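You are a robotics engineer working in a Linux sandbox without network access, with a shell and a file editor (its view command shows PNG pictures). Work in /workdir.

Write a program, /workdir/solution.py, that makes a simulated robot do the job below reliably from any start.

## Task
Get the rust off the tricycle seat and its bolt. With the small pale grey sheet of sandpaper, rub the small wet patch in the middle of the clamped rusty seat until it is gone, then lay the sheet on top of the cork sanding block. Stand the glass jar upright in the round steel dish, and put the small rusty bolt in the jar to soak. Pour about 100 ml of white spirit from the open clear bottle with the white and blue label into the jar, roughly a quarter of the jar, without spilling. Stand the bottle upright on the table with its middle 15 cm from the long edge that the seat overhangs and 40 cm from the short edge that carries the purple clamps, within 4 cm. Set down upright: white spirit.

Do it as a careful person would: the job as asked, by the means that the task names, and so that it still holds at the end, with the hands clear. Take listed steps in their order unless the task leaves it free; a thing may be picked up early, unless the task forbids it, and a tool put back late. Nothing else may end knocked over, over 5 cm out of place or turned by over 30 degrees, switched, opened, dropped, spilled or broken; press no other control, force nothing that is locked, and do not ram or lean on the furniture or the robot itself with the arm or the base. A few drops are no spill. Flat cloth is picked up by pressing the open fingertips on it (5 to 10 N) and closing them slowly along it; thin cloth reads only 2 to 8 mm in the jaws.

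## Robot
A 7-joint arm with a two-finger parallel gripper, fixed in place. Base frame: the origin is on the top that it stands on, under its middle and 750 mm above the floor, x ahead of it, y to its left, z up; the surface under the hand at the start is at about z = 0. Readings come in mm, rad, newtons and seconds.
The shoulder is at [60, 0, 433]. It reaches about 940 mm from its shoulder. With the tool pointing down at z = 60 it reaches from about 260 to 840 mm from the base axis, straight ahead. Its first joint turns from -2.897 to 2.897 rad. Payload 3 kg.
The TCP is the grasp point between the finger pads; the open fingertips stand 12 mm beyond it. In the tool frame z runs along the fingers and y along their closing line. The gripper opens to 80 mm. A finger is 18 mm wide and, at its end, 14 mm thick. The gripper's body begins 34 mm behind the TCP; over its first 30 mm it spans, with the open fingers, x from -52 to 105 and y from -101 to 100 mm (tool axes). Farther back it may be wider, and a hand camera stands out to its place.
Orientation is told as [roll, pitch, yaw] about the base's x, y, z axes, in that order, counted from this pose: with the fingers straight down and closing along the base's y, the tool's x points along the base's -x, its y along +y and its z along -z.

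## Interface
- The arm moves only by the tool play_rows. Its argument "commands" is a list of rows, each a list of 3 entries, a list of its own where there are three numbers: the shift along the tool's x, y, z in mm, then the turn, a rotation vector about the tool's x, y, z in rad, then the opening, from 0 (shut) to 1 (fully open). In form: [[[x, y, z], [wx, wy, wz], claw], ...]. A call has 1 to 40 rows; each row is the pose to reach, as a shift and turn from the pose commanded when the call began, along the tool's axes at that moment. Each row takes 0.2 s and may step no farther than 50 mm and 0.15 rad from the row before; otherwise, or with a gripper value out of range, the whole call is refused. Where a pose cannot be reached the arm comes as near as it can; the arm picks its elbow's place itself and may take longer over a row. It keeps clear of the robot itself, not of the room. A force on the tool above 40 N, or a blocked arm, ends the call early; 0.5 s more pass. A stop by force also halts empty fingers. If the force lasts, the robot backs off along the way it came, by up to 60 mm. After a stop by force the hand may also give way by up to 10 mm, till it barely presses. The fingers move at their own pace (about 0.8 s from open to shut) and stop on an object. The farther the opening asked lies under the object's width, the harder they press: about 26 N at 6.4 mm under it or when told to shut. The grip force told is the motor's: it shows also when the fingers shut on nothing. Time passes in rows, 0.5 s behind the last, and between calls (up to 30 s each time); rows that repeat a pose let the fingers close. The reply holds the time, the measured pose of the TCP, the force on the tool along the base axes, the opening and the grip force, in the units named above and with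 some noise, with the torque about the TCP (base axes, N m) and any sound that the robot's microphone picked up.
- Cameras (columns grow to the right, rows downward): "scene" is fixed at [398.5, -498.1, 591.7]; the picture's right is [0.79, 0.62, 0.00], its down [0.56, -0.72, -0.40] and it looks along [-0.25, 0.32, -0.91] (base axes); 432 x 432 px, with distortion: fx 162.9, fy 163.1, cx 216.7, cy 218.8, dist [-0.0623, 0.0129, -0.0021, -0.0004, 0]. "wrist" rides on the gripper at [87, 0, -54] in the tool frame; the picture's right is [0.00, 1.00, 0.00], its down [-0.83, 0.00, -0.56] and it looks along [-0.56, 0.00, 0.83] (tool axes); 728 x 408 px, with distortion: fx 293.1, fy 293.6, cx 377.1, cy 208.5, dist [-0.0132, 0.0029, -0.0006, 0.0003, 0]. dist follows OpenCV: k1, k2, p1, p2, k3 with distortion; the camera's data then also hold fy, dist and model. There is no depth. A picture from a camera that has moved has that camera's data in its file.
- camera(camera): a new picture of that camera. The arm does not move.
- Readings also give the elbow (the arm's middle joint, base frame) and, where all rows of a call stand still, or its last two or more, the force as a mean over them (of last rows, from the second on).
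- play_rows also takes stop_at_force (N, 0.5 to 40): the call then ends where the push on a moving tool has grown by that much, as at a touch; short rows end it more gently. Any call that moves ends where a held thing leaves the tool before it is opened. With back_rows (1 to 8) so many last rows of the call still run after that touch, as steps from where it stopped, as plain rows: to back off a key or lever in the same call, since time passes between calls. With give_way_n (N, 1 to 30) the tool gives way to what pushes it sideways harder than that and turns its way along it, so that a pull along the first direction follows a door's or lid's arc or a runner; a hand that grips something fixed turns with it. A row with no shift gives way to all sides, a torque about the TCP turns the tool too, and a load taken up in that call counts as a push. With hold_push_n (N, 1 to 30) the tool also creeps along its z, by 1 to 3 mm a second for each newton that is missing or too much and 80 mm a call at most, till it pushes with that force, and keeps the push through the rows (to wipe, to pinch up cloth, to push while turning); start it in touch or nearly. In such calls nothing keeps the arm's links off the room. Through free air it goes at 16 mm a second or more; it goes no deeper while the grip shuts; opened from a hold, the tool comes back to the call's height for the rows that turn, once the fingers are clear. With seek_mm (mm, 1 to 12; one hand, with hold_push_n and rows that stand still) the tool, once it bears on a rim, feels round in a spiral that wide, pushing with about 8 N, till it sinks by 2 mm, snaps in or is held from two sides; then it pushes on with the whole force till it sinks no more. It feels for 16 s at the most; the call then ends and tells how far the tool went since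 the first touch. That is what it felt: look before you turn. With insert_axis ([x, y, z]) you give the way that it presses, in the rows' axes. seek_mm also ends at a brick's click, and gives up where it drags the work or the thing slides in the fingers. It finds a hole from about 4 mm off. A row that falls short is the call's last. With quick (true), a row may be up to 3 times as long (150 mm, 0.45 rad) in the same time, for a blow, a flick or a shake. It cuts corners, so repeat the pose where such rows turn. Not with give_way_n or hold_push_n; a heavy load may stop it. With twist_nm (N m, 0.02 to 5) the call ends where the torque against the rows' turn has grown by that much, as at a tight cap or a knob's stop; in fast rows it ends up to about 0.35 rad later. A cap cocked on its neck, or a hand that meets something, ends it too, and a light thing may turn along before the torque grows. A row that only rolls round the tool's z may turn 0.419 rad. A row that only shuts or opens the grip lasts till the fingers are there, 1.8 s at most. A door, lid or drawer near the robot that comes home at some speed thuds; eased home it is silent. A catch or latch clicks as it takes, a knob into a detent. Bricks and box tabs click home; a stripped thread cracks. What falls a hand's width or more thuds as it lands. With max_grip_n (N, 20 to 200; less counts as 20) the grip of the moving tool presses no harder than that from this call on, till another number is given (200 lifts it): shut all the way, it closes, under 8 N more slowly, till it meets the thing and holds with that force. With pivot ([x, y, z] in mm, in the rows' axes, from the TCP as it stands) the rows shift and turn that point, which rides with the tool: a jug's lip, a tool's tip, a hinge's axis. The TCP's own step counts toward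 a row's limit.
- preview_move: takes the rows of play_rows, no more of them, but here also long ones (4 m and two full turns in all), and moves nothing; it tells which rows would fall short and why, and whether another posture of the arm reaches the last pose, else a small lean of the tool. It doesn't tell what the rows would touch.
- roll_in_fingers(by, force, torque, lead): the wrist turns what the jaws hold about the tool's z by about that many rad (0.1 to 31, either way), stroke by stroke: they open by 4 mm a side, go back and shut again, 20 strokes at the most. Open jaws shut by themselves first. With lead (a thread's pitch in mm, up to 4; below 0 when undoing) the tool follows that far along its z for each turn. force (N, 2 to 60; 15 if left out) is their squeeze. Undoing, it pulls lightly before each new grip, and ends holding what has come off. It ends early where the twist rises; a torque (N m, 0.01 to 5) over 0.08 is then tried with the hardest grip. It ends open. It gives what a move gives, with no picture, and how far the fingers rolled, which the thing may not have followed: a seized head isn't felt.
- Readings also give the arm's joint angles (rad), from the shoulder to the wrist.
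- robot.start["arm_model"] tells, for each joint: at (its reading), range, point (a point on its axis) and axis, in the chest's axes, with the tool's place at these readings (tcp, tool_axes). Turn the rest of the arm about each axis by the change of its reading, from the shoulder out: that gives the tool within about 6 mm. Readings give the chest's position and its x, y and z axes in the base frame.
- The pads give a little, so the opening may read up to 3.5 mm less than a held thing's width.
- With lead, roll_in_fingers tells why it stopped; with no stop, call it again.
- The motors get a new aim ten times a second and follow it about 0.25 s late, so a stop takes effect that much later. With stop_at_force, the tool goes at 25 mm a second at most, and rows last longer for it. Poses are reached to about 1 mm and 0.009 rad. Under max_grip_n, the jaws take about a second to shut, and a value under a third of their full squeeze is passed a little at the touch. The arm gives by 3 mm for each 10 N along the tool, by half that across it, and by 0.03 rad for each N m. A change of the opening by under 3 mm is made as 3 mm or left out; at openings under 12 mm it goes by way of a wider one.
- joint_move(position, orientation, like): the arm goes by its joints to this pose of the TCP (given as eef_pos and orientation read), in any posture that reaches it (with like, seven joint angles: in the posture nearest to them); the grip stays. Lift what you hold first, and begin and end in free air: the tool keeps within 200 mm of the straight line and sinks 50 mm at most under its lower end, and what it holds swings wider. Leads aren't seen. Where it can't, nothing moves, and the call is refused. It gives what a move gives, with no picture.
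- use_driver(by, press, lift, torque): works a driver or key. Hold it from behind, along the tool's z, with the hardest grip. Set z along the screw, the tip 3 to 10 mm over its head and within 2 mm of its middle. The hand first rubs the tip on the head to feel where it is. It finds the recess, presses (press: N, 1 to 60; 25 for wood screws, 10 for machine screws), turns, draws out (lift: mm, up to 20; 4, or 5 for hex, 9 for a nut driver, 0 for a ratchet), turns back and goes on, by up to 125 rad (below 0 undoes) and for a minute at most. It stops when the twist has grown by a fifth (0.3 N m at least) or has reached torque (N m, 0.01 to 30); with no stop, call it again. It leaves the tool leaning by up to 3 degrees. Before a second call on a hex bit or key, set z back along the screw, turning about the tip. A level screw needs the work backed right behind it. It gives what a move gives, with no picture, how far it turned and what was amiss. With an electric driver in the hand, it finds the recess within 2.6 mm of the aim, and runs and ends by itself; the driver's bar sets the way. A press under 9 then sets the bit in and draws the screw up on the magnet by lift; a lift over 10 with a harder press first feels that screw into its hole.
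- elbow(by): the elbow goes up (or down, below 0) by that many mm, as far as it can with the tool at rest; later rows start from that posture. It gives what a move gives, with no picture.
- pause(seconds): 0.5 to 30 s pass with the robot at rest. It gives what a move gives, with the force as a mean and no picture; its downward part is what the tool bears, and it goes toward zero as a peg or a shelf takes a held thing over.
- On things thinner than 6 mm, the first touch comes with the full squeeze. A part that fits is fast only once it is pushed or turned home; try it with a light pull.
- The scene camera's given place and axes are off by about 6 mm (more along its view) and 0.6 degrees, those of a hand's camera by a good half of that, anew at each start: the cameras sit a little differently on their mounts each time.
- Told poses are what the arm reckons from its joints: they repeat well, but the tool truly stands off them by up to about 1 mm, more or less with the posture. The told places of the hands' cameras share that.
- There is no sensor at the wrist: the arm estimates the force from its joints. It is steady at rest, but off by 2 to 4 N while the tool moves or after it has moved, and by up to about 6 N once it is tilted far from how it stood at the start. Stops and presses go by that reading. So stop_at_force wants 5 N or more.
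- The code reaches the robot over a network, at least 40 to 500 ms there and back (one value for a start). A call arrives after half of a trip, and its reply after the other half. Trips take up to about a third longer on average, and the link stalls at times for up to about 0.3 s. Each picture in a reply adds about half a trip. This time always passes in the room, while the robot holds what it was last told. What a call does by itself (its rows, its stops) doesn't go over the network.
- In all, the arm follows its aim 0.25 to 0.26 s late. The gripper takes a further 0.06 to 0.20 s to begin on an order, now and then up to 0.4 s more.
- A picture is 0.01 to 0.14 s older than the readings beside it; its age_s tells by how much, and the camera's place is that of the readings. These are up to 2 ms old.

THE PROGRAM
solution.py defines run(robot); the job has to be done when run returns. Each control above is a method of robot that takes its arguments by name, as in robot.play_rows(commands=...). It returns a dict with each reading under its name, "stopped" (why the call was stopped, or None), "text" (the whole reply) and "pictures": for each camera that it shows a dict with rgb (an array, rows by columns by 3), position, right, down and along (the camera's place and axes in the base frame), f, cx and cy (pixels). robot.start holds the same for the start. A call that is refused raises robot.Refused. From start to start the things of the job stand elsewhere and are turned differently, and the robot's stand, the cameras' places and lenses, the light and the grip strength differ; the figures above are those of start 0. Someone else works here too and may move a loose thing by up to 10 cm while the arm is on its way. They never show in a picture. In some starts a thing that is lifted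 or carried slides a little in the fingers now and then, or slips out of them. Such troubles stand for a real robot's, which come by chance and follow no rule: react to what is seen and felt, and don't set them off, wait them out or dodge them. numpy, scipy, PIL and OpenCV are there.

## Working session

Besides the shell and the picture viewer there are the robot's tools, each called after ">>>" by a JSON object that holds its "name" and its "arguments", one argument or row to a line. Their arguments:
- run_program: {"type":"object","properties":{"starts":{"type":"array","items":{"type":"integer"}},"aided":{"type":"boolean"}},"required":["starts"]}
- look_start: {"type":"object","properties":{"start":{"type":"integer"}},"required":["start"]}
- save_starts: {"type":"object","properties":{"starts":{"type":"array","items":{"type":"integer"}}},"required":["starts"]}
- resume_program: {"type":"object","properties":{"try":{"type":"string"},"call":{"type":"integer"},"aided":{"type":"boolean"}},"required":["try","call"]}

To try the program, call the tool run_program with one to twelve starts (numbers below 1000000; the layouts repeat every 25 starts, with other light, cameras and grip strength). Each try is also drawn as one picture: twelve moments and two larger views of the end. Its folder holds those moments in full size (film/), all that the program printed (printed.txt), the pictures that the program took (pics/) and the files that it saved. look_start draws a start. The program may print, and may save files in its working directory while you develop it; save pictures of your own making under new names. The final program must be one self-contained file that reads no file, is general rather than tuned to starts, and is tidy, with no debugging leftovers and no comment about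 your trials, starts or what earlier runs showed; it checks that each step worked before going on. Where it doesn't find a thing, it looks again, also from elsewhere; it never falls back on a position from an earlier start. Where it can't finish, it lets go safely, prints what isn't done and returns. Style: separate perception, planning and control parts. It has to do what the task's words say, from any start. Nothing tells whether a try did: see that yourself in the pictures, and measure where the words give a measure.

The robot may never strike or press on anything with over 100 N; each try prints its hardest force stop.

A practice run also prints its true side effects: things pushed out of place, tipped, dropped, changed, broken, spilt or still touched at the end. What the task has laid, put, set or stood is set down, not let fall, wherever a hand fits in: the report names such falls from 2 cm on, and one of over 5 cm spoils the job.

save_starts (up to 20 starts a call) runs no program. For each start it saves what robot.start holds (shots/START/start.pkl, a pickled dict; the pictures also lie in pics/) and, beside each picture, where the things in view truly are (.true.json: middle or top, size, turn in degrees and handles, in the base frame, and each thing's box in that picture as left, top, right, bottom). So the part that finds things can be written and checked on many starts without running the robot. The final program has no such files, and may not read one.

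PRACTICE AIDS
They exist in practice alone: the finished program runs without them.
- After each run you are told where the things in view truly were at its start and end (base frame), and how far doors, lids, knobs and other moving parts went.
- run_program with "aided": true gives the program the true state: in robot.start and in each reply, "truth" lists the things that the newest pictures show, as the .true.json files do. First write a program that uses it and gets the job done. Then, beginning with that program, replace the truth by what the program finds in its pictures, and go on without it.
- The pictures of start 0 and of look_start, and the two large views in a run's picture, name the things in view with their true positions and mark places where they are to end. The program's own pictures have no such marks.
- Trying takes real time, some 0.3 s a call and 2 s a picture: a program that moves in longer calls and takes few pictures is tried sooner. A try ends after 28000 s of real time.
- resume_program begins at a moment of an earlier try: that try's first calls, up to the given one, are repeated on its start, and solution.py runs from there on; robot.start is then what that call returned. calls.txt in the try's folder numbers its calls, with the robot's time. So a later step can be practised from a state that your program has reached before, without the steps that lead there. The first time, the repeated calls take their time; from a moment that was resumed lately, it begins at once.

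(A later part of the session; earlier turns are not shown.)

```bash
cd /workdir && cat src/d_find.py src/e_room.py
```

```text
def filtered(image, kernel):
    return cv2.filter2D(np.asarray(image, np.float32), -1, kernel.astype(np.float32), borderType=cv2.BORDER_CONSTANT)


class Overhead:
    """What some views show on level planes, as maps over a grid, and how well shapes fit there."""

    def __init__(self, views, grid, reliefs=()):
        self.views, self.grid, self.reliefs = views, grid, reliefs
        self.allowed, self.favour = np.ones(grid.shape, bool), 0.0
        self.maps = {}

    def best(self, score):
        """The allowed place with the highest score, and that score."""
        return self.grid.best(np.where(self.allowed, score + self.favour, -1))

    @cached_property
    def detail(self):
        """The most pixels for each mm that a view has of the bench's top."""
        ground = self.grid.at(0)
        return np.max([view.sees(ground) * view.sharpness(ground) for view in self.views], 0)

    def level(self, z, tolerance=10.0):
        """Near 1 where stereo finds a surface at this height, near -1 where it finds another, else 0."""
        if (z, tolerance) not in self.maps:
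            points = self.grid.at(z)
            gaps = np.array([np.abs(relief.heights(points) - z) for relief in self.reliefs]).reshape(-1, *self.grid.shape)
            agree, differ = (gaps <= tolerance).sum(0), (gaps > tolerance).sum(0)
            self.maps[z, tolerance] = (agree - differ) / (agree + differ + 0.5)
        return self.maps[z, tolerance]

    def doubt(self, z, region):
        """How firmly stereo denies a surface at this height over the region."""
        return np.maximum(-filtered(self.level(z), region / region.sum()), 0)

    def fused(self, z, measure):
        """The views' weighted mean of a measure on the plane z, and where that plane is seen."""
        if (z, measure) not in self.maps:
            points = self.grid.at(z)
            total, weight = 0.0, np.full(self.grid.shape, 1e-9)
            for view in self.views:
                steepness = (view.place[2] - z) / np.linalg.norm(points - view.place, axis=2)
                share = view.sees(points) * (steepness > 0.2) * steepness * view.sharpness(points) ** 2
                if share.any():
                    total, weight = total + share * measure(view, points, self.grid.cell), weight + share
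            self.maps[z, measure] = total / weight, weight > 1e-6
        return self.maps[z, measure]

    def distances(self, radius, half=(0.0, 0.0), yaw=0.0, rim=25.0):
        """A stencil of distances from the outline of a circle or rectangle."""
        stencil = Grid(np.zeros(2), radius + np.hypot(*half) + rim, self.grid.cell)
        return Solid(np.zeros(2), radius, np.inf, half, yaw).distance(stencil.at(0))

    def outline(self, z, distances):
        """For each cell, from 0 to 1: how much of the outline shows as edges, if its middle lies there."""
        edges, seen = self.fused(z, edge_directions)
        band = np.exp(-0.5 * (distances / max(self.grid.cell, 1.0)) ** 2)
        along_x, along_y = np.gradient(distances, self.grid.cell)
        normals = band * (along_x + 1j * along_y) ** 2 / band.sum()
        agreement = filtered(edges.real, normals.real) + filtered(edges.imag, normals.imag)
        return agreement / np.maximum(filtered(seen, band / band.sum()), 0.7)

    def mean(self, z, measure, region):
        values, seen = self.fused(z, measure)
        usual = np.median(values[seen]) if seen.any() else 0.0
        return usual + filtered((values - usual) * seen, region) / np.maximum(filtered(seen, region), 0.3 * region.sum())

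    def contrast(self, z, measure, distances, side=True):
        """How much a measure inside the outline exceeds that next to it."""
        return self.mean(z, measure, distances < -1) - self.mean(z, measure, (distances > 2) & (distances < 12) & side)

    def circles(self, heights_and_radii):
        return np.mean([self.outline(z, self.distances(r, rim=8)) for z, r in heights_and_radii], 0)

    def best_turned(self, score):
        """Place, yaw and score of the best fit of a shape that may be turned any way."""
        def fits(yaws):
            return max(((*self.best(score(yaw)), yaw) for yaw in yaws), key=lambda fit: fit[1])
        place, best, yaw = fits(fits(around(48)[:24])[2] + np.arange(-4, 5) * DEG)
        return place, yaw, best


def edge_directions(view, points, cell):
    """Edges as complex numbers with twice their normal's angle; strong and faint ones count alike."""
    layers = blur(view.sample(np.dstack([view.shade, 1.5 * view.tint]), points), 0.7)
    along_x, along_y = np.gradient(layers, axis=(0, 1))
    slopes = (along_x + 1j * along_y) / np.minimum(view.sharpness(points) * cell, 1.5)[..., None]
    return (slopes ** 2).sum(2) / ((np.abs(slopes) ** 2).sum(2) + 0.03 ** 2)


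def brightness(view, points, cell):
    return view.sample(view.shade, points)


def greyness(view, points, cell):
    """Blue against red: low on wood, rust and cork."""
    return view.sample(view.tint, points) @ [-1.0, 1.0]


def redness(view, points, cell):
    return view.sample(view.tint, points)[..., 0]


def purple(view, points, cell):
    red, blue = np.moveaxis(view.sample(view.tint, points), -1, 0)
    return (red > 0.15) & (blue > 0.06) & (red > blue - 0.1)


def speckle(view, points, cell):
    """Fine detail that runs in no direction."""
    return np.minimum(np.sqrt(view.sample(cv2.cornerMinEigenVal(view.shade, 5), points)), 0.05)


def spot_darkness(view, points, cell):
    shade = view.sample(view.shade, points)
    size = int(16 / cell) | 1
    surround = cv2.morphologyEx(blur(shade, 1 / cell), cv2.MORPH_CLOSE,
                                cv2.getStructuringElement(cv2.MORPH_ELLIPSE, (size, size)))
    return np.minimum(surround - shade, 0.7)


def find_jar(overhead, foot=0.0):
    rim, bands = (overhead.circles([(foot + z, radius) for z, radius in rings]) for rings in (JAR_RIM, JAR_BANDS))
    place, score = overhead.best(0.6 * rim + 0.4 * bands)
    return Solid(at_height(place, foot), JAR_RADIUS, foot + JAR_HEIGHT), score


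def find_dish(overhead):
    rim = overhead.circles([(DISH_HEIGHT, DISH_RADIUS)])
    steel = overhead.contrast(DISH_HEIGHT, greyness, overhead.distances(DISH_RADIUS))
    place, score = overhead.best(rim + 0.3 * np.clip(steel, 0, 0.5))
    return Solid(place, DISH_RADIUS, DISH_HEIGHT, wall=5.0), score


def find_bottle(overhead):
    label = overhead.circles([(LABEL_TOP, BOTTLE_RADIUS + 0.5)])
    ring = overhead.distances(RING_RADIUS - 1.5)
    red = overhead.mean(RING_HEIGHT, redness, np.abs(ring) < 2) - overhead.mean(RING_HEIGHT, redness, ring < -5)
    neck = overhead.circles([(RING_HEIGHT, RING_RADIUS), (BOTTLE_HEIGHT, BOTTLE_NECK - 0.5)])
    place, score = overhead.best(0.5 * label + 0.4 * neck + 0.3 * np.minimum(red, 0.5))
    return Solid(place, BOTTLE_RADIUS, BOTTLE_HEIGHT), score


def find_block(overhead):
    half, top = np.array(BLOCK_SIZE[:2]) / 2, BLOCK_SIZE[2]

    def score(yaw):
        shape = overhead.distances(0, half, yaw)
        return (overhead.outline(top, shape) + 20 * overhead.contrast(top, speckle, shape)
                - overhead.doubt(top, shape < 0))
    place, yaw, best = overhead.best_turned(score)
    return Solid(place, 0.0, top, half, yaw), best


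def find_sheet(overhead, foot=0.0):
    half = np.array(SHEET_SIZE) / 2

    def score(yaw):
        shape = overhead.distances(0, half, yaw)
        along_x, along_y = np.gradient(shape)
        sides = np.rint((np.arctan2(along_y, along_x) - yaw) / (np.pi / 2)) % 4
        grey = np.sort([overhead.contrast(foot, greyness, shape, sides == side) for side in range(4)], 0)[:2].mean(0)
        dark = np.maximum(-overhead.contrast(foot, brightness, shape) - 0.25, 0)
        return overhead.outline(foot, shape) + 2.5 * np.minimum(grey, 0.15) - dark - overhead.doubt(foot, shape < 0)
    place, yaw, best = overhead.best_turned(score)
    return Solid(at_height(place, foot), 0.0, foot + 1, half, yaw), best


def correlation(image, template, window):
    """How well the template, within a window, explains the image round each cell; faint likenesses count less."""
    window = window / window.sum()
    template = template - (template * window).sum()
    spread = filtered(image ** 2, window) - filtered(image, window) ** 2
    return filtered(image, template * window) / np.sqrt((template ** 2 * window).sum() * (spread.clip(0) + 0.08 ** 2))


def bolt_likeness(view, middles, axes):
    """For each axis, from head to tip, and each of some middles close together: how like a bolt it looks there."""
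    cell, middle = 0.7, middles.mean((0, 1))
    across = np.linalg.svd((middle - view.place)[None])[2][1:]
    plane, stencil = Grid(np.zeros(2), 40, cell), Grid(np.zeros(2), 24, cell).xy
    dark, red = (measure(view, middle + plane.xy @ across, cell) for measure in (brightness, redness))
    image = np.minimum((np.median(dark) - dark).clip(0) + 2 * np.abs(red - np.median(red)), 0.9)
    cells = np.moveaxis(((middles - middle) @ across.T - plane.corner) / cell, -1, 0)
    scores = []
    for axis in axes @ across.T:
        spheres = [(-12.5, 5.4)] + [(offset, 3.0) for offset in np.linspace(-10, 13, 12)]
        outside = np.min([np.linalg.norm(stencil - offset * axis, axis=2) - radius for offset, radius in spheres], 0)
        template = blur(outside < 0, max(0.8 / view.sharpness(middle) / cell, 0.7))
        scores.append(ndimage.map_coordinates(correlation(image, template, outside < 6), cells, order=1))
    return np.array(scores)


def fit_bolt(overhead, near, lying):
    grid = Grid(near, 13, 0.7)
    middles, axes = (grid.at(4.0), heading(around(24))) if lying else (grid.at(BOLT_HEIGHT / 2), UP[None])
    middle = middles.mean((0, 1))
    views = [view for view in overhead.views if view.sees(middle + cylinder(7, [0])).all()]
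    views = sorted(views, key=lambda view: np.linalg.norm(view.place - middle))[:5]
    if not views:
        return None, -1.0
    scores = np.sort([bolt_likeness(view, middles, axes) for view in views], 0)[-3:].mean(0)
    axis = axes[scores.max((1, 2)).argmax()]
    place, score = grid.best(scores.max(0))
    if lying:
        return Solid(place, 6.0, 10.0, (BOLT_HEIGHT / 2 - 6, 0.0), float(bearing(axis))), score - 0.05
    return Solid(place, 6.0, BOLT_HEIGHT), score


def find_bolt(overhead):
    """Tries the bolt's silhouette, standing and lying, on the darkest small spots."""
    disc, fits = overhead.distances(3.0, rim=3) <= 0, []
    doubt = overhead.doubt(0.0, overhead.distances(25.0) < 0)
    for lying, heights, count in ((False, (2.0, 11.0, 20.0), 20), (True, (4.0,), 8)):
        dark = np.mean([overhead.mean(z, spot_darkness, disc) for z in heights], 0) - doubt
        for _ in range(count):
            near, _ = overhead.best(dark)
            fits.append(fit_bolt(overhead, near, lying))
            dark[np.linalg.norm(overhead.grid.xy - near[:2], axis=2) < 15] = -1
    bolt, score = max(fits, key=lambda fit: fit[1])
    return bolt or Solid(near, 6.0, BOLT_HEIGHT), score
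@dataclass
class Corner:
    """The bench's corner by the seat; length and width point along its edges, into the top."""
    place: np.ndarray
    length: np.ndarray
    width: np.ndarray

    def spot(self, from_long_edge, from_short_edge):
        return self.place + self.width * from_long_edge + self.length * from_short_edge

    def inside(self, points):
        """The distance from the nearest of the long edges and the short one; negative beyond them."""
        along, across = (points - self.place) @ self.length, (points - self.place) @ self.width
        return np.min([along, across, BENCH_WIDTH - across], 0)


def find_clamps(overhead):
    share = overhead.mean(CLAMP_TOP - 10, purple, overhead.distances(10.0) < 0)
    place, score = overhead.grid.best(share)
    near = (np.linalg.norm(overhead.grid.xy - place[:2], axis=2) < 220) & (share > 0.4 * score)
    if not near.any():
        return place, 0.0
    cells = overhead.grid.xy[near]
    return at_height((cells.min(0) + cells.max(0)) / 2, 0), score


def find_corner(overhead, clamps):
    """Two square lines next to the clamps, with the top on one side of them and depth on the other."""
    edges, top = overhead.fused(0.0, edge_directions)[0], overhead.level(0.0, 60.0)
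    offsets, bins = overhead.grid.at(0) - clamps, np.arange(-330.5, 331)

    def profile(values, yaw, cells):
        sums = np.histogram(offsets[cells] @ heading(yaw), bins, weights=values[cells])[0]
        return ndimage.gaussian_filter1d(sums, overhead.grid.cell) * overhead.grid.cell ** 2

    def lines(yaw, cells):
        return profile((edges * np.exp(-2j * yaw)).real, yaw, cells)

    def edge(inward, onward, farthest):
        along = offsets @ heading(onward)
        strip = (along > 100) & (along < 500)
        step = ndimage.correlate1d(profile(top, inward, strip), np.r_[-np.ones(60), np.ones(60)] / 120)
        score = np.sqrt(lines(inward, strip).clip(0) * step.clip(0)) / 400 * (np.abs(bins[1:]) < farthest)
        return score.max(), heading(inward) * (bins[score.argmax()] + 0.5)

    def fit(length, width):
        (short, start), (long, side) = edge(length, width, 50), edge(width, length, 260)
        return Corner(clamps + start + side, heading(length), heading(width)), min(short, long) + 0.2 * max(short, long)

    strong = np.abs(edges) > 0.4
    square = max(around(720)[:180], key=lambda yaw: lines(yaw, strong).max() + lines(yaw + np.pi / 2, strong).max())
    return max((fit(yaw, yaw + hand * np.pi / 2) for yaw in square + around(4) for hand in (1, -1)), key=lambda f: f[1])


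def find_seat(overhead, clamps):
    """The middle of the raised plate next to the clamps; the score is its share of a seat's area."""
    grid = overhead.grid
    raised_cells = blur(overhead.level(SEAT_TOP, 8.0) - overhead.level(0.0, 8.0), 8 / grid.cell) > 0.05
    raised_cells &= np.linalg.norm(grid.xy - clamps[:2], axis=2) < 260
    body = ndimage.binary_opening(ndimage.binary_fill_holes(raised_cells), overhead.distances(30.0, rim=0) < 0)
    labels, count = ndimage.label(body)
    if not count:
        return clamps, 0.0
    cells = grid.xy[labels == 1 + np.argmax(np.bincount(labels.ravel())[1:])]
    return at_height(cells.mean(0), SEAT_TOP), len(cells) * grid.cell ** 2 / SEAT_AREA


def wet_look(view, points, cell):
    """A film of liquid veils the rust in grey, and does not darken it."""
    return greyness(view, points, cell) + 0.3 * view.sample(view.shade, points)


class Patch:
    """The greyest spot near the middle of the seat, and how much of it is still wet in later views."""

    PLAIN = 0.25

    def __init__(self, view, near):
        overhead = Overhead([view], Grid(near, 80, 1.0))
        self.grid, shape = overhead.grid, overhead.distances(PATCH_RADIUS)
        stands_out = (overhead.mean(SEAT_TOP + 1, wet_look, shape < -3)
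                      - overhead.mean(SEAT_TOP + 1, wet_look, (shape > 6) & (shape < 18)))
        overhead.allowed = np.linalg.norm(self.grid.xy - near[:2], axis=2) < 40
        place, self.contrast = overhead.best(stands_out)
        look = blur(overhead.fused(SEAT_TOP + 1, wet_look)[0], 1.5)
        radii = np.linalg.norm(self.grid.xy - place[:2], axis=2)
        cells = (look > np.median(look[radii < 10]) - 0.45 * self.contrast) & (radii < 2 * PATCH_RADIUS)
        self.cells = ndimage.binary_opening(cells, overhead.distances(5.0, rim=0) < 0) | (radii < 5)
        self.place = at_height(self.grid.xy[self.cells].mean(0), SEAT_TOP)

    def rest(self, view):
        """The share of the patch that is still wet, and the middle of that."""
        look, seen = Overhead([view], self.grid).fused(SEAT_TOP + 1, wet_look)
        ring = ndimage.binary_dilation(self.cells, iterations=15) & ~self.cells & seen
        if not ring.any():
            return 1.0, self.place
        wet = self.cells & ((blur(look, 1.5) > np.median(look[ring]) + 0.5 * self.contrast) | ~seen)
        return wet.sum() / self.cells.sum(), at_height(self.grid.xy[wet].mean(0), SEAT_TOP) if wet.any() else self.place


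class Clutter:
    """Whatever else stands on the bench: the room that stereo shows to be taken, or does not show to be free."""

    CELL = 10.0
    IGNORED = 35.0
    top = 300.0

    def __init__(self, reliefs, middle, corner, known):
        self.grid = Grid(middle, 720, self.CELL)
        levels = np.arange(self.IGNORED, self.top, self.CELL)
        points = np.stack([self.grid.at(z) for z in levels], 2)
        hits, passes = np.zeros((2, *points.shape[:3]))
        for relief in reliefs:
            under = levels - relief.heights(points)
            hits += np.abs(under) <= self.CELL
            passes += under > self.CELL
        ground = self.grid.at(0)
        bare = blur(Overhead([], self.grid, reliefs).level(0.0, 20.0), 1.0) > 0.25
        unseen = (hits + passes == 0) & (~bare & (corner.inside(ground) > 0))[..., None]
        taken = (hits > passes) | ndimage.binary_opening(unseen, np.ones((3, 3, 3)))
        for solid in known:
            taken[replace(solid, wall=np.inf).distance(ground) < 30] = False
        groups = ndimage.label(taken)[0]
        taken &= np.isin(groups, groups[..., 0]) & (np.bincount(groups.ravel()) >= 25)[groups]
        self.raise_to((taken * levels).max(2))

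    def raise_to(self, tops):
        columns = tops[..., None] >= np.arange(self.IGNORED, self.top + 150, self.CELL)
        self.tops, self.room = tops, ndimage.distance_transform_edt(~columns, self.CELL) - self.CELL / 2

    def covers(self, points):
        return self.distance(points * [1, 1, 0] + UP * self.IGNORED) < -1

    def give_up(self, thing):
        """Frees the place of a thing that was taken for clutter."""
        near = replace(thing, wall=np.inf).distance(self.grid.at(0)) < 30
        self.raise_to(np.where(near, 0, self.tops))

    def distance(self, points):
        cells = (points - np.r_[self.grid.corner, self.IGNORED]) / self.CELL
        return ndimage.map_coordinates(self.room, cells.reshape(-1, 3).T, order=1, mode="nearest").reshape(cells.shape[:-1])
```

```bash
cd /workdir && cat src/f_bottle.py src/g_scene.py src/s_scout.py
```

```text
def edge_picture(view, faintest, spread):
    """The picture's edges as two layers: the cosine and sine of twice their normal's angle."""
    down, right = np.gradient(blur(view.shade, 1.0))
    slopes = right + 1j * down
    edges = slopes ** 2 / (np.abs(slopes) ** 2 + faintest ** 2) * view.free
    return blur(np.dstack([edges.real, edges.imag]), spread)


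def along_curves(view, edges, curves):
    """How well the edges follow curves in space, whose points run along the last axis but one."""
    pixels = view.project(curves)
    steps = np.gradient(pixels @ [1, 1j], axis=-1)
    normals = -steps ** 2 / (np.abs(steps) ** 2 + 1e-9)
    values = view.sample(edges, curves) @ [1, 1j]
    inside = ((pixels > 0) & (pixels < np.array(edges.shape[1::-1]) - 1)).all(-1)
    return (values * normals.conj()).real * inside


def bottle_radius(heights):
    return np.interp(heights, *BOTTLE_PROFILE.T)


@dataclass
class BottlePose:
    """The middle of the label's upper edge, and the direction from foot to mouth; or many of them."""
    middle: np.ndarray
    axis: np.ndarray

    def at(self, height):
        return self.middle + self.axis * (height - LABEL_TOP)

    def wall(self, heights, radii, angles, toward):
        """Points round the axis; the angles count from the side that faces in a direction."""
        axis = self.axis[..., None, :]
        first = unit(toward - axis * (toward * axis).sum(-1, keepdims=True))
        rays = first * np.cos(angles)[..., None] + np.cross(axis, first) * np.sin(angles)[..., None]
        return self.middle[..., None, :] + axis * (heights - LABEL_TOP)[..., None] + rays * radii[..., None]

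    def curves(self, eye):
        """The label's two edges and the bottle's two contours, as seen from the eye."""
        toward = (eye - self.middle)[..., None, :]
        eye_height = (toward * self.axis[..., None, :]).sum(-1)
        eye_radius = np.sqrt((toward ** 2).sum(-1) - eye_height ** 2)
        heights, circle = np.linspace(LABEL_FOOT, 200, 90), around(90)
        radii = bottle_radius(heights)
        grazing = (radii - np.gradient(radii, heights) * (heights - LABEL_TOP - eye_height)) / eye_radius
        angles = np.arccos(grazing.clip(-1, 1))
        label = np.full(90, BOTTLE_RADIUS)
        return np.stack([self.wall(np.full(90, LABEL_TOP), label, circle, toward),
                         self.wall(np.full(90, LABEL_FOOT), label, circle, toward),
                         self.wall(heights, radii, angles, toward), self.wall(heights, radii, -angles, toward)], -3)


def fit_bottle(view, guess, play):
    """The pose in tool axes that fits the view best, within a play of shifts and turns, and its score."""
    random = np.random.default_rng(0)

    def varied(changes):
        return BottlePose(guess.middle + changes[..., :3], unit(guess.axis + np.cross(changes[..., 3:], guess.axis)))

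    def scores(changes, edges):
        fits = along_curves(view, edges, view.placed(varied(changes)).curves(view.place)).mean(-1)
        return fits @ [2, 0.5, 1, 1] - 0.02 * ((changes / play) ** 2).sum(-1)

    best = random.normal(size=(1500, 6)) * play
    for spread, share in ((5.0, 0.0), (5.0, 0.3), (3.0, 0.2), (3.0, 0.12), (1.5, 0.08), (1.5, 0.05), (1.0, 0.03)):
        parents = best[random.integers(len(best), size=(3, 500))]
        children = parents[0] + 0.5 * (parents[1] - parents[2]) * (share > 0) + random.normal(size=(500, 6)) * play * share
        tried = np.vstack([best, children])
        marks = scores(tried, edge_picture(view, 0.02, spread))
        best = tried[np.argsort(-marks)[:25]]
    return varied(best[0]), marks.max()


class Liquid:
    """The liquid in a bottle that is tilted from upright; its level counts up from the middle of the foot."""

    HEIGHTS = np.arange(BOTTLE_FLOOR + 0.5, BOTTLE_HEIGHT)

    def __init__(self, tilt):
        self.cos, self.sin = np.cos(tilt), max(np.sin(tilt), 1e-3)
        self.radii = bottle_radius(self.HEIGHTS) - BOTTLE_WALL

    def shore_angles(self, level):
        return np.arccos(((self.HEIGHTS * self.cos - level) / self.sin / self.radii).clip(-1, 1))

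    def volume(self, level):
        angles = self.shore_angles(level)
        return (self.radii ** 2 * (angles - np.sin(2 * angles) / 2)).sum() / 1000

    def level(self, volume):
        return brentq(lambda level: self.volume(level) - volume, -300, 300)

    def kept(self, head):
        """What stays in the bottle while the liquid stands that high over the lip."""
        return self.volume(BOTTLE_HEIGHT * self.cos - self.radii[-1] * self.sin + head)


def tilt_keeping(volume, head):
    """The tilt at which the bottle keeps that volume."""
    return brentq(lambda tilt: Liquid(tilt).kept(head) - max(volume, 3.0), 20 * DEG, 120 * DEG)


def shore_evidence(view, bottle, volumes):
    """For each volume, how well its shore line shows on the wall of the tilted bottle."""
    bottle = view.placed(bottle)
    liquid = Liquid(np.arccos(bottle.axis[2]))
    angles = np.array([liquid.shore_angles(liquid.level(volume)) for volume in volumes])
    edges = edge_picture(view, 0.01, 1.2)
    evidence = 0.0
    for side in (1, -1):
        shores = bottle.wall(liquid.HEIGHTS, liquid.radii, side * angles, -UP)
        lengths = np.linalg.norm(np.gradient(view.project(shores), axis=1), axis=2).clip(0, 8)
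        evidence += (along_curves(view, edges, shores) * lengths * (angles > 0) * (angles < np.pi)).sum(1)
    return evidence / view.focal[0]
class Scene:
    """What is known of the bench: it is built from survey views and kept up to date from near views."""

    FINDERS = {"bottle": (find_bottle, 0.42), "dish": (find_dish, 0.52), "jar": (find_jar, 0.39),
               "block": (find_block, 0.72), "sheet": (find_sheet, 0.62), "bolt": (find_bolt, 0.74)}
    FLAT = {"block", "sheet", "bolt"}
    NEAR, BERTH, LEAST_DETAIL = 170.0, 16.0, 0.5

    def __init__(self):
        self.mount = np.zeros(6)
        self.views, self.pairs, self.reliefs = [], [], []
        self.things, self.unsure = {}, set()
        self.middle = self.clamps = self.corner = self.seat = self.clutter = None

    def add(self, views):
        """Takes in survey views; each makes a stereo pair with the next."""
        self.views += views
        self.pairs += zip(views, views[1:])

    def sketch(self, start):
        """Sets the middle of the area that the clamps and the large things take."""
        overhead = Overhead(self.views, Grid(start, 680, 4.0))
        clamps, score = find_clamps(overhead)
        places = [clamps if score > 0.4 else start, start]
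        for name in ("dish", "bottle"):
            finder, enough = self.FINDERS[name]
            thing, score = finder(overhead)
            places += [thing.place] * (score > 0.8 * enough)
        self.middle = at_height((np.min(places, 0) + np.max(places, 0)) / 2, 0)

    def build(self):
        """Makes out everything anew from all survey views; tells whether the corner and the seat are found."""
        self.mount = find_mount(self.views, Grid(self.middle, 350, 1.5))
        for view in self.views:
            view.correct(self.mount)
        self.reliefs = [Relief(*pair) for pair in self.pairs]
        self.clamps, clamps_score = find_clamps(Overhead(self.views, Grid(self.middle, 600, 5.0)))
        overhead = Overhead(self.views, Grid(self.clamps, 520, 3.0), self.reliefs)
        self.corner, corner_score = find_corner(overhead, self.clamps)
        seat, seat_score = find_seat(overhead, self.clamps)
        self.seat = Solid(seat, 85.0, SEAT_TOP)
        self.things, self.unsure, self.clutter = {}, set(), None
        for name, (finder, enough) in self.FINDERS.items():
            if name == "sheet":
                self.clutter = Clutter(self.reliefs, self.middle, self.corner, [STAND_PLATE, *self.things.values()])
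            self.things[name], score = finder(self.overhead_for(name, self.views, self.reliefs))
            if score < enough:
                self.unsure.add(name)
        return clamps_score > 0.4 and corner_score > 0.2 and 0.8 < seat_score < 1.6

    def overhead_for(self, name, views, reliefs):
        """The bench, set up to look for a thing where it has room and the views show enough."""
        if name in self.FLAT:
            views = [view.past(self.things[other] for other in {"bottle", "jar"} - self.unsure) for view in views]
        overhead = Overhead(views, Grid(self.middle, 500, 2.5), reliefs)
        overhead.allowed = self.room_for(name, overhead.grid.at(0)) & (overhead.detail > self.LEAST_DETAIL)
        return overhead

    def obstacles(self, *but):
        solids = {"seat": self.seat, "clutter": self.clutter, **self.things}
        return [replace(solid, radius=self.BERTH) if name == "bolt" else solid
                for name, solid in solids.items() if name not in but]

    def room_for(self, name, points):
        """Where on the bench the middle of a thing can lie."""
        room = (self.corner.inside(points) > 5) & (STAND_PLATE.distance(points) > 0) & (self.seat.distance(points) > 0)
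        if self.clutter is not None and name in self.FLAT:
            room &= ~self.clutter.covers(points)
        for other, thing in self.things.items():
            if other != name and other not in self.unsure and {name, other} != {"jar", "dish"}:
                room &= replace(thing, wall=np.inf).distance(points) > 0
        return room

    def supports(self, name):
        """The heights on which a thing may rest, each with what it then rests on."""
        rests = {"jar": [(DISH_FLOOR, self.things["dish"])],
                 "sheet": [(BLOCK_SIZE[2], self.things["block"]), (SEAT_TOP, self.seat)]}
        return [(0.0, None)] + rests.get(name, [])

    def look_for(self, name, view, near):
        """Finds a thing in a near view, round a place, and keeps it; returns None if it is not there."""
        finder, enough = self.FINDERS[name]
        if name != "bottle":
            view = view.past([self.things["bottle"]])
        overhead = Overhead([view], Grid(near, self.NEAR, 1.25))
        ground, fits, known = overhead.grid.at(0), [], self.things[name].place
        if name not in self.unsure:
            overhead.favour = 0.3 * enough * (np.linalg.norm(ground[..., :2] - known[:2], axis=2) < 30)
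        for foot, support in self.supports(name):
            if support is None:
                overhead.allowed = self.room_for(name, ground)
                if name == "jar":
                    overhead.allowed &= np.linalg.norm(ground - self.things["dish"].place, axis=2) > DISH_RADIUS
                fits.append(finder(overhead))
            else:
                overhead.allowed = replace(support, wall=np.inf).distance(ground) < 0
                fits += [finder(overhead, foot)] if overhead.allowed.any() else []
        thing, score = max(fits, key=lambda fit: fit[1])
        if score < enough:
            return None
        if self.clutter.covers(thing.place + cylinder(thing.radius, [0])).mean() > 0.5:
            self.clutter.give_up(thing)
        self.things[name] = thing
        self.unsure.discard(name)
        return thing

    def expect(self, name, foot):
        """Notes a thing as resting on a point, till it is seen."""
        thing = self.things[name]
        self.things[name] = replace(thing, place=foot, top=thing.top + foot[2] - thing.place[2])

    def lose(self, name, near):
        self.expect(name, at_height(near, 0))
        self.unsure.add(name)

    def guesses(self, name, pairs):
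        """The likeliest places of a thing: on what it may rest on, and by some new stereo pairs of views."""
        yield from (support.place for _, support in self.supports(name)[1:])
        if pairs:
            overhead = self.overhead_for(name, sum(pairs, []), [Relief(*pair) for pair in pairs])
            for _ in range(5):
                place = self.FINDERS[name][0](overhead)[0].place
                overhead.allowed &= np.linalg.norm(overhead.grid.xy - place[:2], axis=2) > 80
                yield place

    def free_spot(self, near, radius, within, *but):
        """A place close to another where a round thing has room on the bench."""
        spots = Grid(near, within, within / 5).at(0).reshape(-1, 3)
        spots = spots[np.linalg.norm(spots[:, :2] - near[:2], axis=1) <= within + 1e-6]
        solids = [replace(thing, wall=np.inf) for name, thing in self.things.items() if name not in but]
        gaps = [solid.distance(spots) for solid in solids + [self.seat, STAND_PLATE]]
        gaps += [self.clutter.distance(spots + UP * Clutter.IGNORED), self.corner.inside(spots)]
        room = np.minimum(np.min(gaps, 0), radius + 20)
        return spots[np.argmax(room - 0.1 * np.linalg.norm(spots[:, :2] - near[:2], axis=1))]

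    @property
    def bottle_goal(self):
        return self.corner.spot(GOAL_FROM_LONG_EDGE, GOAL_FROM_SHORT_EDGE)
class Scout:
    """Moves the hand's camera about till the scene is made out, and brings the hand to things."""

    LOOKS = {"bottle": (130, 270), "dish": (20, 260), "jar": (70, 220), "block": (30, 210), "sheet": (0, 190),
             "bolt": (15, 190)}
    # From the long edge, from the short edge, and the least height to look from.
    TOUR = [(140, 370, 280), (140, 620, 400), (400, 620, 400), (470, 380, 280), (470, 130, 280)]

    def __init__(self, arm, planner, scene):
        self.arm, self.planner, self.scene = arm, planner, scene
        self.hold = None
        self.turns = itertools.cycle(np.array([0, 60, -60, 120, -120, 180]) * DEG)

    @property
    def load(self):
        return finger_spheres(self.arm.width) if self.hold is None else self.hold.spheres

    def obstacles(self, *but):
        return self.scene.obstacles(*but, self.hold and self.hold.NAME)

    def view(self):
        view = View(self.arm.picture(), self.arm.place, self.arm.axes, self.arm.width)
        view.correct(self.scene.mount)
        return view

    def view_past_load(self):
        view = self.view()
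        if self.hold:
            view.hide(view.at_hand(self.hold.bulk))
        return view

    def go(self, ways):
        """Brings the hand to the beginning of the best route; returns the way's index and that route."""
        way, plan = self.planner.choose(self.arm.pose, self.arm.joints, ways)
        self.arm.enter(plan, **(self.hold.PACE if self.hold else {}))
        return way, plan.route

    def can_go(self, ways):
        try:
            return bool(self.planner.choose(self.arm.pose, self.arm.joints, ways))
        except NoWay:
            return False

    def views_along(self, ways):
        """A view from each pose of a route, if the arm can get there."""
        try:
            _, route = self.go(ways)
        except NoWay:
            return []
        views = [self.view_past_load()]
        for tool_pose in route[1:]:
            self.arm.move(tool_pose)
            views.append(self.view_past_load())
        return views

    def tour(self):
        """Stereo pairs of views of the seat and all over the bench next to it, from other sides each time."""
        scene, turn, pairs = self.scene, next(self.turns), []
        for target, lowest in [(scene.seat.place, 280), *((scene.corner.spot(*spot), z) for *spot, z in self.TOUR)]:
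            yaw, heights = bearing(target - scene.middle) + turn, np.arange(lowest, 401, 60)
            pairs.append(self.views_along(stereo_look(target, yaw, heights, self.obstacles())))
        return [pair for pair in pairs if pair]

    def survey(self):
        scene = self.scene
        scene.add(self.views_along(panorama(self.arm.place)))
        scene.sketch(self.arm.place)
        for turn in np.array([-60, 60, 180]) * DEG:
            scene.add(self.views_along(stereo_look(scene.middle, outward(scene.middle) + turn, [400], [])))
        scene.build()
        for _ in range(3):
            for pair in self.tour():
                scene.add(pair)
            if scene.build():
                return
        raise Trouble("the seat and the bench's edges are not to be made out")

    def look_from(self, target, distance, elevations=(56, 42, 28), used=()):
        self.go(near_look(target, distance, elevations, self.obstacles(), self.load, used, 14 * DEG * bool(self.hold)))

    def find(self, name, near):
        """Looks for a thing round a place, from where the hand is and past what it holds."""
        return self.scene.look_for(name, self.view_past_load(), near)

    def places_to_search(self, name):
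        """Where a thing was last seen, to be looked at from two sides, and then what a new tour suggests."""
        yield from [self.scene.things[name].place] * 2
        yield from self.scene.guesses(name, self.tour())

    def locate(self, name):
        """Looks for a thing from near by till it is found."""
        self.scene.unsure.add(name)
        if self.hold and self.hold.UPRIGHT:
            raise Trouble(f"the {name} is not to be seen past the {self.hold.NAME}")
        height, distance = self.LOOKS[name]
        for place in self.places_to_search(name):
            try:
                self.look_from(place + UP * height, distance, used=[self.arm.angles[0]])
            except NoWay:
                continue
            if self.find(name, place):
                return self.scene.things[name]
        raise Lost(f"the {name} is not to be seen")

    def see(self, name):
        """Finds a thing again: from where the hand is, or else from elsewhere."""
        return self.find(name, self.scene.things[name].place) or self.locate(name)

    def approach(self, name, ways_to):
        """Goes to where a route to a thing begins, and fits the route to what is seen from there."""
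        for _ in range(5):
            planned = self.scene.things[name]
            try:
                way, route = self.go(ways_to(planned))
            except NoWay:
                self.scene.unsure.add(name)
                raise
            seen = self.find(name, planned.place)
            if seen is None:
                self.locate(name)
            elif (np.linalg.norm(seen.place - planned.place) < 10 and abs(seen.top - planned.top) < 1
                  and abs(np.sin(seen.yaw - planned.yaw)) < 0.12):
                return way, shifted(route, seen.place - planned.place)
        raise Trouble(f"the {name} is not where it is looked for")
```

```bash
cd /workdir && cat src/t_job.py src/r_arm.py
```

```text
class Pouring:
    """Tips the held bottle over the jar, and tells from the shore line in it how much has run out."""

    VOLUMES = np.arange(2.5, 700, 2.5)
    PLAY = np.array([2.5, 1.2, 2.5, 1e-3, 0.03, 0.015])
    CLEAR_SHORE = 0.4

    def __init__(self, arm, scout):
        self.arm, self.scout = arm, scout
        self.full = self.left = self.lay_path = None
        self.tilt, self.head = 0.0, 3.0

    def tip(self, tilt, turn=0.06):
        waypoints, self.tilt = self.lay_path().between(self.tilt, tilt), tilt
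        self.arm.move(waypoints, step=15, turn=turn)

    def gauge(self, tilts, least, most):
        """The volume in the bottle and how clearly it shows; the tilts end before one at which it would run out."""
        hold, evidences = self.scout.hold, []
        volumes = self.VOLUMES[(self.VOLUMES >= least) & (self.VOLUMES <= most)]
        volume, clearness = 0.0, 0.0
        for tilt in tilts:
            if len(evidences) > 1 and clearness > self.CLEAR_SHORE and volume > Liquid(tilt).kept(1.0):
                break
            self.tip(tilt)
            self.arm.pause(1.0)
            view = self.scout.view()
            hold.bottle, _ = fit_bottle(view, hold.bottle, self.PLAY)
            evidences.append(shore_evidence(view, hold.bottle, volumes))
            evidence = np.mean(evidences, 0)
            volume, clearness = volumes[evidence.argmax()], evidence.max()
        return volume, clearness

    def pour_once(self, wanted):
        """Lets most of what is too much in the bottle run out, and measures what is left."""
        aim = wanted + 0.12 * (self.left - wanted)
        tilt = min(tilt_keeping(aim, self.head), PourPath.TILTS[-1])
        self.tip(min(tilt_keeping(self.left, 2.0), tilt))
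        self.tip(tilt, 0.0025)
        self.arm.pause(4.0)
        expected = min(Liquid(tilt).kept(self.head), self.left)
        tilts = tilt_keeping(expected, 0.0) - np.array([2, 6, 10]) * DEG
        volume, clearness = self.gauge(tilts, Liquid(tilt).kept(-2.0) - 10, self.left + 8)
        self.left = volume if clearness > 0.5 * self.CLEAR_SHORE else expected
        self.head = min(np.arange(0, 10, 0.25), key=lambda head: abs(Liquid(tilt).kept(head) - self.left))

    def run(self, lay_path):
        """The path is laid anew for each move, since the bottle may shift in the fingers."""
        self.lay_path, self.tilt = lay_path, 0.0
        try:
            if self.full is None:
                self.full = self.left = self.gauge(np.array([76, 82, 86, 88]) * DEG, 50, 450)[0]
            wanted = max(self.full - POUR_VOLUME, 0.0)
            for _ in range(6):
                if self.left < wanted + 6:
                    break
                self.pour_once(wanted)
        finally:
            self.tip(0.0)
        if abs(self.full - self.left - POUR_VOLUME) > 25:
            raise Trouble(f"about {self.full - self.left:.0f} ml have run out")


class Job:
    """The steps of the job. Each can be begun again from wherever trouble has left things."""

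    ATTEMPTS = 5
    THIN_REST = 0.5

    def __init__(self, robot):
        self.troubles = (Trouble, robot.Refused)
        self.arm, self.scene = Arm(robot), Scene()
        self.scout = Scout(self.arm, Planner(Kinematics(robot.start)), self.scene)
        self.pouring = Pouring(self.arm, self.scout)
        self.patch = None

    @property
    def steps(self):
        return [("finding the things on the bench", self.scout.survey),
                ("rubbing the wet patch off the seat", self.rub_patch),
                ("laying the sheet on the block", self.lay_sheet),
                ("standing the jar in the dish", self.stand_jar),
                ("putting the bolt in the jar", self.soak_bolt),
                ("pouring the white spirit into the jar", self.pour),
                ("standing the bottle at its place", self.stand_bottle)]

    def run(self):
        for number, (_, step) in enumerate(self.steps):
            if not self.attempt(self.clear_doubts, step):
                self.attempt(self.let_go)
                print("Not done:", "; ".join(words for words, _ in self.steps[number:]))
                return
        print("The job is done.")

    def attempt(self, *steps):
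        for count in range(self.ATTEMPTS):
            try:
                for step in steps:
                    step()
                return True
            except self.troubles as trouble:
                print("Trouble:", trouble)
                if isinstance(trouble, Lost):
                    break
                self.recover(trouble)
                if count and isinstance(trouble, NoWay) and self.scout.hold:
                    self.scene.unsure.add(self.scout.hold.NAME)
        return False

    def clear_doubts(self):
        """Looks for the things in doubt; what is held is set down first if it is one, or has to stay upright."""
        for name in [name for name in self.scene.things if name in self.scene.unsure]:
            if self.scout.hold and (self.scout.hold.UPRIGHT or self.scout.hold.NAME == name):
                self.let_go()
            with suppress(Lost):
                self.scout.locate(name)

    def holds_still(self):
        hold = self.scout.hold
        return hold is not None and hold.WIDTHS[0] <= self.arm.width <= hold.WIDTHS[1]

    def check_grip(self):
        if not self.holds_still():
            raise Trouble(f"the {self.scout.hold.NAME} is not in the fingers")

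    def recover(self, trouble):
        """Notes a dead end, or a lost thing as lying somewhere under the hand, and backs the hand off."""
        arm, hold = self.arm, self.scout.hold
        try:
            if isinstance(trouble, FellShort):
                self.scout.planner.dead_ends.append(arm.joints)
            if isinstance(trouble, (FellShort, NoWay)):
                arm.raise_elbow()
            if hold is not None and not self.holds_still():
                self.scene.lose(hold.NAME, arm.place)
                self.scout.hold = None
                arm.grip(hold.OPENING)
            if self.scout.hold is None and arm.place[2] < 250:
                arm.follow(shifted(arm.pose, -60 * arm.axes[:, 2]), step=15)
            arm.follow(raised(arm.pose, np.clip(300 - arm.place[2], 0, 50)), step=15)
        except self.troubles as trouble:
            print("Trouble in backing off:", trouble)

    def let_go(self):
        """Sets down what is held on a free part of the bench."""
        hold = self.scout.hold
        if hold is not None:
            nears = [within_reach(place, 420, 620) for place in (self.arm.place, self.scene.middle)]
            spots = [self.scene.free_spot(near, 60, within, hold.NAME) for near in nears for within in (250, 100)]
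            self.set_down(self.scout.go([[hold.put(spot, self.scout.obstacles())] for spot in spots])[1])

    def pick(self, holds, then):
        """Takes a thing, unless it is held, in the hold that best suits the stages that follow."""
        if self.scout.hold is not None:
            return self.scout.hold
        arm, name = self.arm, holds[0].NAME
        arm.grip(holds[0].OPENING)

        def ways(thing):
            return [[hold.take(thing, self.scene.obstacles(name)), *then(hold)] for hold in holds]

        way, (_, near, grasp, lifted) = self.scout.approach(name, ways)
        hold = holds[way]
        arm.opening = hold.OPENING
        arm.move(near, step=25)
        if name == "sheet":
            arm.touch(grasp, 6)
            openings = np.r_[np.arange(hold.OPENING, 12, -4.5), 0, 0, 0]
            arm.press([arm.pose] * len(openings), 7.0, openings)
        else:
            if name == "bottle":
                grasp = self.line_up(hold, grasp)
            if (arm.feel(grasp, 6.0, 8.0) or 0) > 4:
                self.scene.unsure.add(name)
                raise Trouble(f"the hand met something on its way to the {name}")
            arm.grip(hold.WIDTHS[1] + 4 if name != "bottle" else FULL_OPENING)
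            arm.shut(hold.SQUEEZE)
        self.scout.hold = hold
        self.check_grip()
        arm.move(raised(grasp, lifted[2] - grasp[2]), step=10)
        self.check_grip()
        return hold

    def line_up(self, hold, grasp):
        """Centres the open fingers on the bottle from right before it; returns the pose for the grasp."""
        view = self.scout.view()
        middle = grasp[:3] + axes_of(grasp) @ hold.bottle.middle
        guess = BottlePose((middle - view.hand_place) @ view.hand_axes, UP @ view.hand_axes)
        seen, score = fit_bottle(view, guess, np.array([1.0, 3.0, 3.0, 1e-3, 2e-3, 2e-3]))
        if score < 1.3:
            self.scene.unsure.add("bottle")
            raise Trouble("the bottle is not before the fingers")
        shift = at_height(view.placed(seen).middle - middle, 0)
        self.arm.move(shifted(grasp, shift - heading(grasp[3]) * 55), step=15)
        return shifted(grasp, shift)

    def set_down(self, route):
        """Lowers what is held along a route till it rests, lets it go and draws the hand back."""
        arm, hold = self.arm, self.scout.hold
        _, near, down, *away = route
        arm.move(near, step=15)
        self.check_grip()
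        foot = down[:3] - hold.at(np.zeros(3), down[3])[:3]
        arm.touch(down, late=hold.SLACK)
        self.scout.hold = None
        self.scene.expect(hold.NAME, foot)
        if hold.NAME == "sheet":
            arm.press([arm.pose] * 12, 3.0, np.minimum(np.linspace(4, 1.2 * hold.OPENING, 12), hold.OPENING))
        else:
            arm.grip(hold.RELEASE_OPENING)
        arm.move(away[0], step=12)
        arm.move(away[1], step=25)

    def inspect_seat(self, target, used=()):
        self.scout.look_from(target, 165, (22, 27, 34, 45), used)
        return self.scout.view_past_load()

    def find_patch(self):
        used = []
        for _ in range(3):
            patch = Patch(self.inspect_seat(self.scene.seat.place, used), self.scene.seat.place)
            if patch.contrast > Patch.PLAIN:
                return patch
            used.append(self.arm.angles[0])
        raise Trouble("the wet patch is not to be seen")

    def take_sheet(self):
        others, block = self.scene.obstacles, self.scene.things["block"]
        return self.pick(SheetHold.all(), lambda hold: [hold.wipe(self.patch.place, others("sheet", "seat")),
                                                        hold.lay(block, others("sheet", "block"))])

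    def rub_patch(self):
        """The sheet rests on the liquid till it has soaked, goes round, and is drawn off slowly."""
        arm = self.arm
        self.patch = self.patch or self.find_patch()
        hold, spot = self.take_sheet(), self.patch.place
        for _ in range(3):
            _, (_, down, _, end, lifted) = self.scout.go([[hold.wipe(spot, self.scout.obstacles("seat"))]])
            arm.move(raised(down, 25), step=20)
            arm.touch(down, 8)
            arm.rub(np.vstack([[down] * 20, hold.circles(down), np.linspace(down, end, 56)]), 5.0)
            arm.move(lifted, step=15)
            self.check_grip()
            share, spot = self.patch.rest(self.inspect_seat(self.patch.place))
            if share < self.THIN_REST:
                return
        print("A thin film is left on the seat that the sheet does not take up.")

    def lay_sheet(self):
        hold = self.take_sheet()
        self.set_down(self.scout.approach("block", lambda block: [[hold.lay(block, self.scout.obstacles("block"))]])[1])
        sheet = self.scout.see("sheet")
        if sheet.place[2] < BLOCK_SIZE[2] - 1 or self.scene.things["block"].distance(sheet.place - UP * 30) > -8:
            raise Trouble("the sheet does not lie well on the block")

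    def make_room(self):
        """Moves the bolt aside if the jar, once in the dish, would leave the hand no way to it."""
        scout, things = self.scout, self.scene.things
        if scout.hold is None:
            jar = Solid(JarHold.spot(things["dish"], things["bolt"]), JAR_RADIUS + 10, DISH_FLOOR + JAR_HEIGHT)
            solids = scout.obstacles("bolt", "jar") + [jar]
            if not scout.can_go([[hold.take(things["bolt"], solids)] for hold in BoltHold.all()]):
                self.pick(BoltHold.all(), lambda hold: [])
        if isinstance(scout.hold, BoltHold):
            self.let_go()
            scout.see("bolt")

    def stand_jar(self):
        things = self.scene.things

        def into(dish, hold):
            return [hold.put(hold.spot(dish, things["bolt"]), self.scene.obstacles("jar"))]

        self.make_room()
        hold = self.pick(JarHold.all(), lambda hold: into(things["dish"], hold))
        self.set_down(self.scout.approach("dish", lambda dish: [into(dish, hold)])[1])
        if apart(self.scout.see("jar").place, things["dish"].place) > DISH_RADIUS - JAR_RADIUS:
            raise Trouble("the jar does not stand in the dish")

    def drop_bolt(self):
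        """The fingers open only a little in the jar's neck, and shut again to feel that the bolt has left."""
        arm = self.arm
        _, (_, near, down, *away) = self.scout.approach("jar", lambda jar: [
            [hold.drop(jar, self.scout.obstacles("jar"))] for hold in BoltHold.all()])
        arm.move(near, step=15)
        self.check_grip()
        if (arm.feel(down, 4.0, 5.0) or 0) > 15:
            raise Trouble("the bolt does not go into the jar's mouth")
        arm.grip(BoltHold.DROP_OPENING)
        arm.grip(0.0)
        if self.holds_still():
            raise Trouble("the bolt has not left the fingers")
        self.scout.hold = None
        del self.scene.things["bolt"]
        arm.move(away[0], step=12)
        arm.move(away[1], step=25)

    def soak_bolt(self):
        if "bolt" in self.scene.things:
            self.pick(BoltHold.all(), lambda hold: [])
            self.drop_bolt()
        self.scout.see("jar")

    def bottle_stages(self, hold, slant=None):
        """Pouring at a slant, if one is given, and standing the bottle at its place."""
        scene = self.scene
        spot = scene.free_spot(scene.bottle_goal, BOTTLE_RADIUS, 18, "bottle")
        pour = [hold.pour(scene.things["jar"], scene.obstacles("bottle", "jar"), slant)] if slant else []
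        return [*pour, hold.put(spot, scene.obstacles("bottle"))]

    def pour(self):
        hold = self.pick(BottleHold.all(), lambda hold: self.bottle_stages(hold, hold.slant))
        way, route = self.scout.go([self.bottle_stages(hold, slant) for slant in hold.SLANTS])
        self.check_grip()
        yaw, slant = route[0, 3], np.copysign(hold.SLANTS[way], route[1, 5] - route[0, 5])
        self.pouring.run(partial(PourPath, hold, self.scene.things["jar"], yaw, slant, self.scout.obstacles("jar")))

    def stand_bottle(self):
        hold = self.pick(BottleHold.all(), self.bottle_stages)
        self.set_down(self.scout.go([self.bottle_stages(hold)])[1])
        if apart(self.scout.see("bottle").place, self.scene.bottle_goal) > GOAL_TOLERANCE:
            raise Trouble("the bottle does not stand at its place")


def run(robot):
    Job(robot).run()
class Arm:
    """Drives the robot through poses and keeps its newest readings."""

    FIRM_GRIP = 12.0

    def __init__(self, robot):
        self.robot = robot
        self.reading = robot.start
        self.angles = np.array([robot.start["orientation"][2], 0.0, 0.0])
        self.opening = FULL_OPENING

    @property
    def place(self):
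        return np.array(self.reading["eef_pos"], float)

    @property
    def axes(self):
        return Rotation.from_euler("xyz", self.reading["orientation"]).as_matrix() @ TOOL_DOWN

    @property
    def pose(self):
        return np.r_[self.place, self.angles]

    @property
    def joints(self):
        return np.array(self.reading["joint angles"], float)

    @property
    def width(self):
        return self.reading["gripper_width"]

    def rows(self, poses, openings=None, **options):
        """One row for each pose. Returns why the call was stopped, or None."""
        poses = np.atleast_2d(poses)
        openings = np.broadcast_to(self.opening if openings is None else openings, len(poses))
        place, axes = self.place, self.axes
        commands = [[(axes.T @ (row[:3] - place)).tolist(), rotvec(axes.T @ turned).tolist(),
                     float(opening / FULL_OPENING)]
                    for row, turned, opening in zip(poses, axes_of(poses), openings)]
        self.reading = self.robot.play_rows(commands=commands, **options)
        self.opening = openings[-1]
        passed = np.vstack([np.r_[place, self.angles], poses])[::-1]
        self.angles = passed[np.linalg.norm(rotvec(self.axes.T @ axes_of(passed)), axis=1).argmin(), 3:]
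        return self.reading["stopped"]

    def follow(self, waypoints, step=40.0, turn=0.12, **options):
        """Goes through the waypoints by at most step mm and turn rad a row, starting and ending softly."""
        path = np.vstack([self.pose, waypoints])
        change = np.diff(path, axis=0)
        time = np.r_[0, np.cumsum(np.maximum(np.linalg.norm(change[:, :3], axis=1) / step,
                                             np.abs(change[:, 3:]).sum(1) / turn) + 1e-6)]
        count = int(np.ceil(time[-1])) + 1
        paces = np.r_[0.5, np.ones(count - 2), 0.5]
        moments = np.cumsum(paces) / paces.sum() * time[-1]
        poses = np.array([np.interp(moments, time, column) for column in path.T]).T
        for part in np.array_split(poses, (count + 39) // 40):
            stopped = self.rows(part, **options)
            if stopped:
                return stopped
            if np.linalg.norm(self.place - part[-1, :3]) > 12 and "hold_push_n" not in options:
                raise FellShort("the arm fell short")
        return None

    def move(self, *waypoints, **pace):
        stopped = self.follow(np.vstack(waypoints), **pace)
        if stopped:
            raise Trouble(f"a move was stopped: {stopped}")

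    def jump(self, tool_pose, posture):
        with warnings.catch_warnings(action="ignore"):
            orientation = Rotation.from_matrix(axes_of(tool_pose) @ TOOL_DOWN).as_euler("xyz")
        self.reading = self.robot.joint_move(position=tool_pose[:3].tolist(), orientation=orientation.tolist(),
                                             like=posture.tolist())
        self.angles = tool_pose[3:]

    def enter(self, plan, **pace):
        """Brings the tool to the first pose of the plan's route."""
        self.move(plan.transit, **pace)
        if plan.entry is not None:
            self.jump(plan.route[0], plan.entry)
            plan.route = plan.route[1:]
            self.move(plan.route[0], **pace)

    def feel(self, tool_pose, step=3.0, force=6.0):
        """Goes gently toward a pose; returns how far from it something was met, or None."""
        for _ in range(2):
            if not self.follow(tool_pose, step, stop_at_force=force):
                return None
            short = float(np.linalg.norm(self.place - tool_pose[:3]))
            if short < 14:
                break
        return short

    def touch(self, down, early=25.0, late=8.0):
        """Comes down till what is held, or the fingers, rest on something about at a pose."""
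        short = self.feel(raised(down, -late), force=5.0)
        if short is None or short > early + late:
            raise Trouble("the hand did not come to rest where it should")

    def press(self, poses, force, openings=None):
        """Rows under a steady push straight down."""
        stopped = self.rows(poses, openings, hold_push_n=force, insert_axis=(self.axes.T @ -UP).tolist())
        if stopped:
            raise Trouble(f"pressing was stopped: {stopped}")

    def rub(self, poses, force):
        """Follows level poses at the height where the push holds the tool."""
        for part in np.array_split(poses, (len(poses) + 39) // 40):
            self.press(raised(part, self.place[2] - part[0, 2]), force)

    def grip(self, opening):
        self.rows(self.pose, opening)

    def shut(self, squeeze):
        """Shuts the fingers in one stroke, which gives their full squeeze, up to a limit."""
        for _ in range(2):
            self.rows([self.pose] * 2, 0.0, max_grip_n=squeeze)
            if self.reading["grip_force"] > self.FIRM_GRIP:
                return
            self.grip(min(self.width + 10, FULL_OPENING))
        raise Trouble("the fingers do not squeeze")

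    def raise_elbow(self):
        self.reading = self.robot.elbow(by=120.0)

    def pause(self, seconds):
        self.reading = self.robot.pause(seconds=seconds)

    def picture(self):
        return self.robot.camera(camera="wrist")["pictures"]["wrist"]
```

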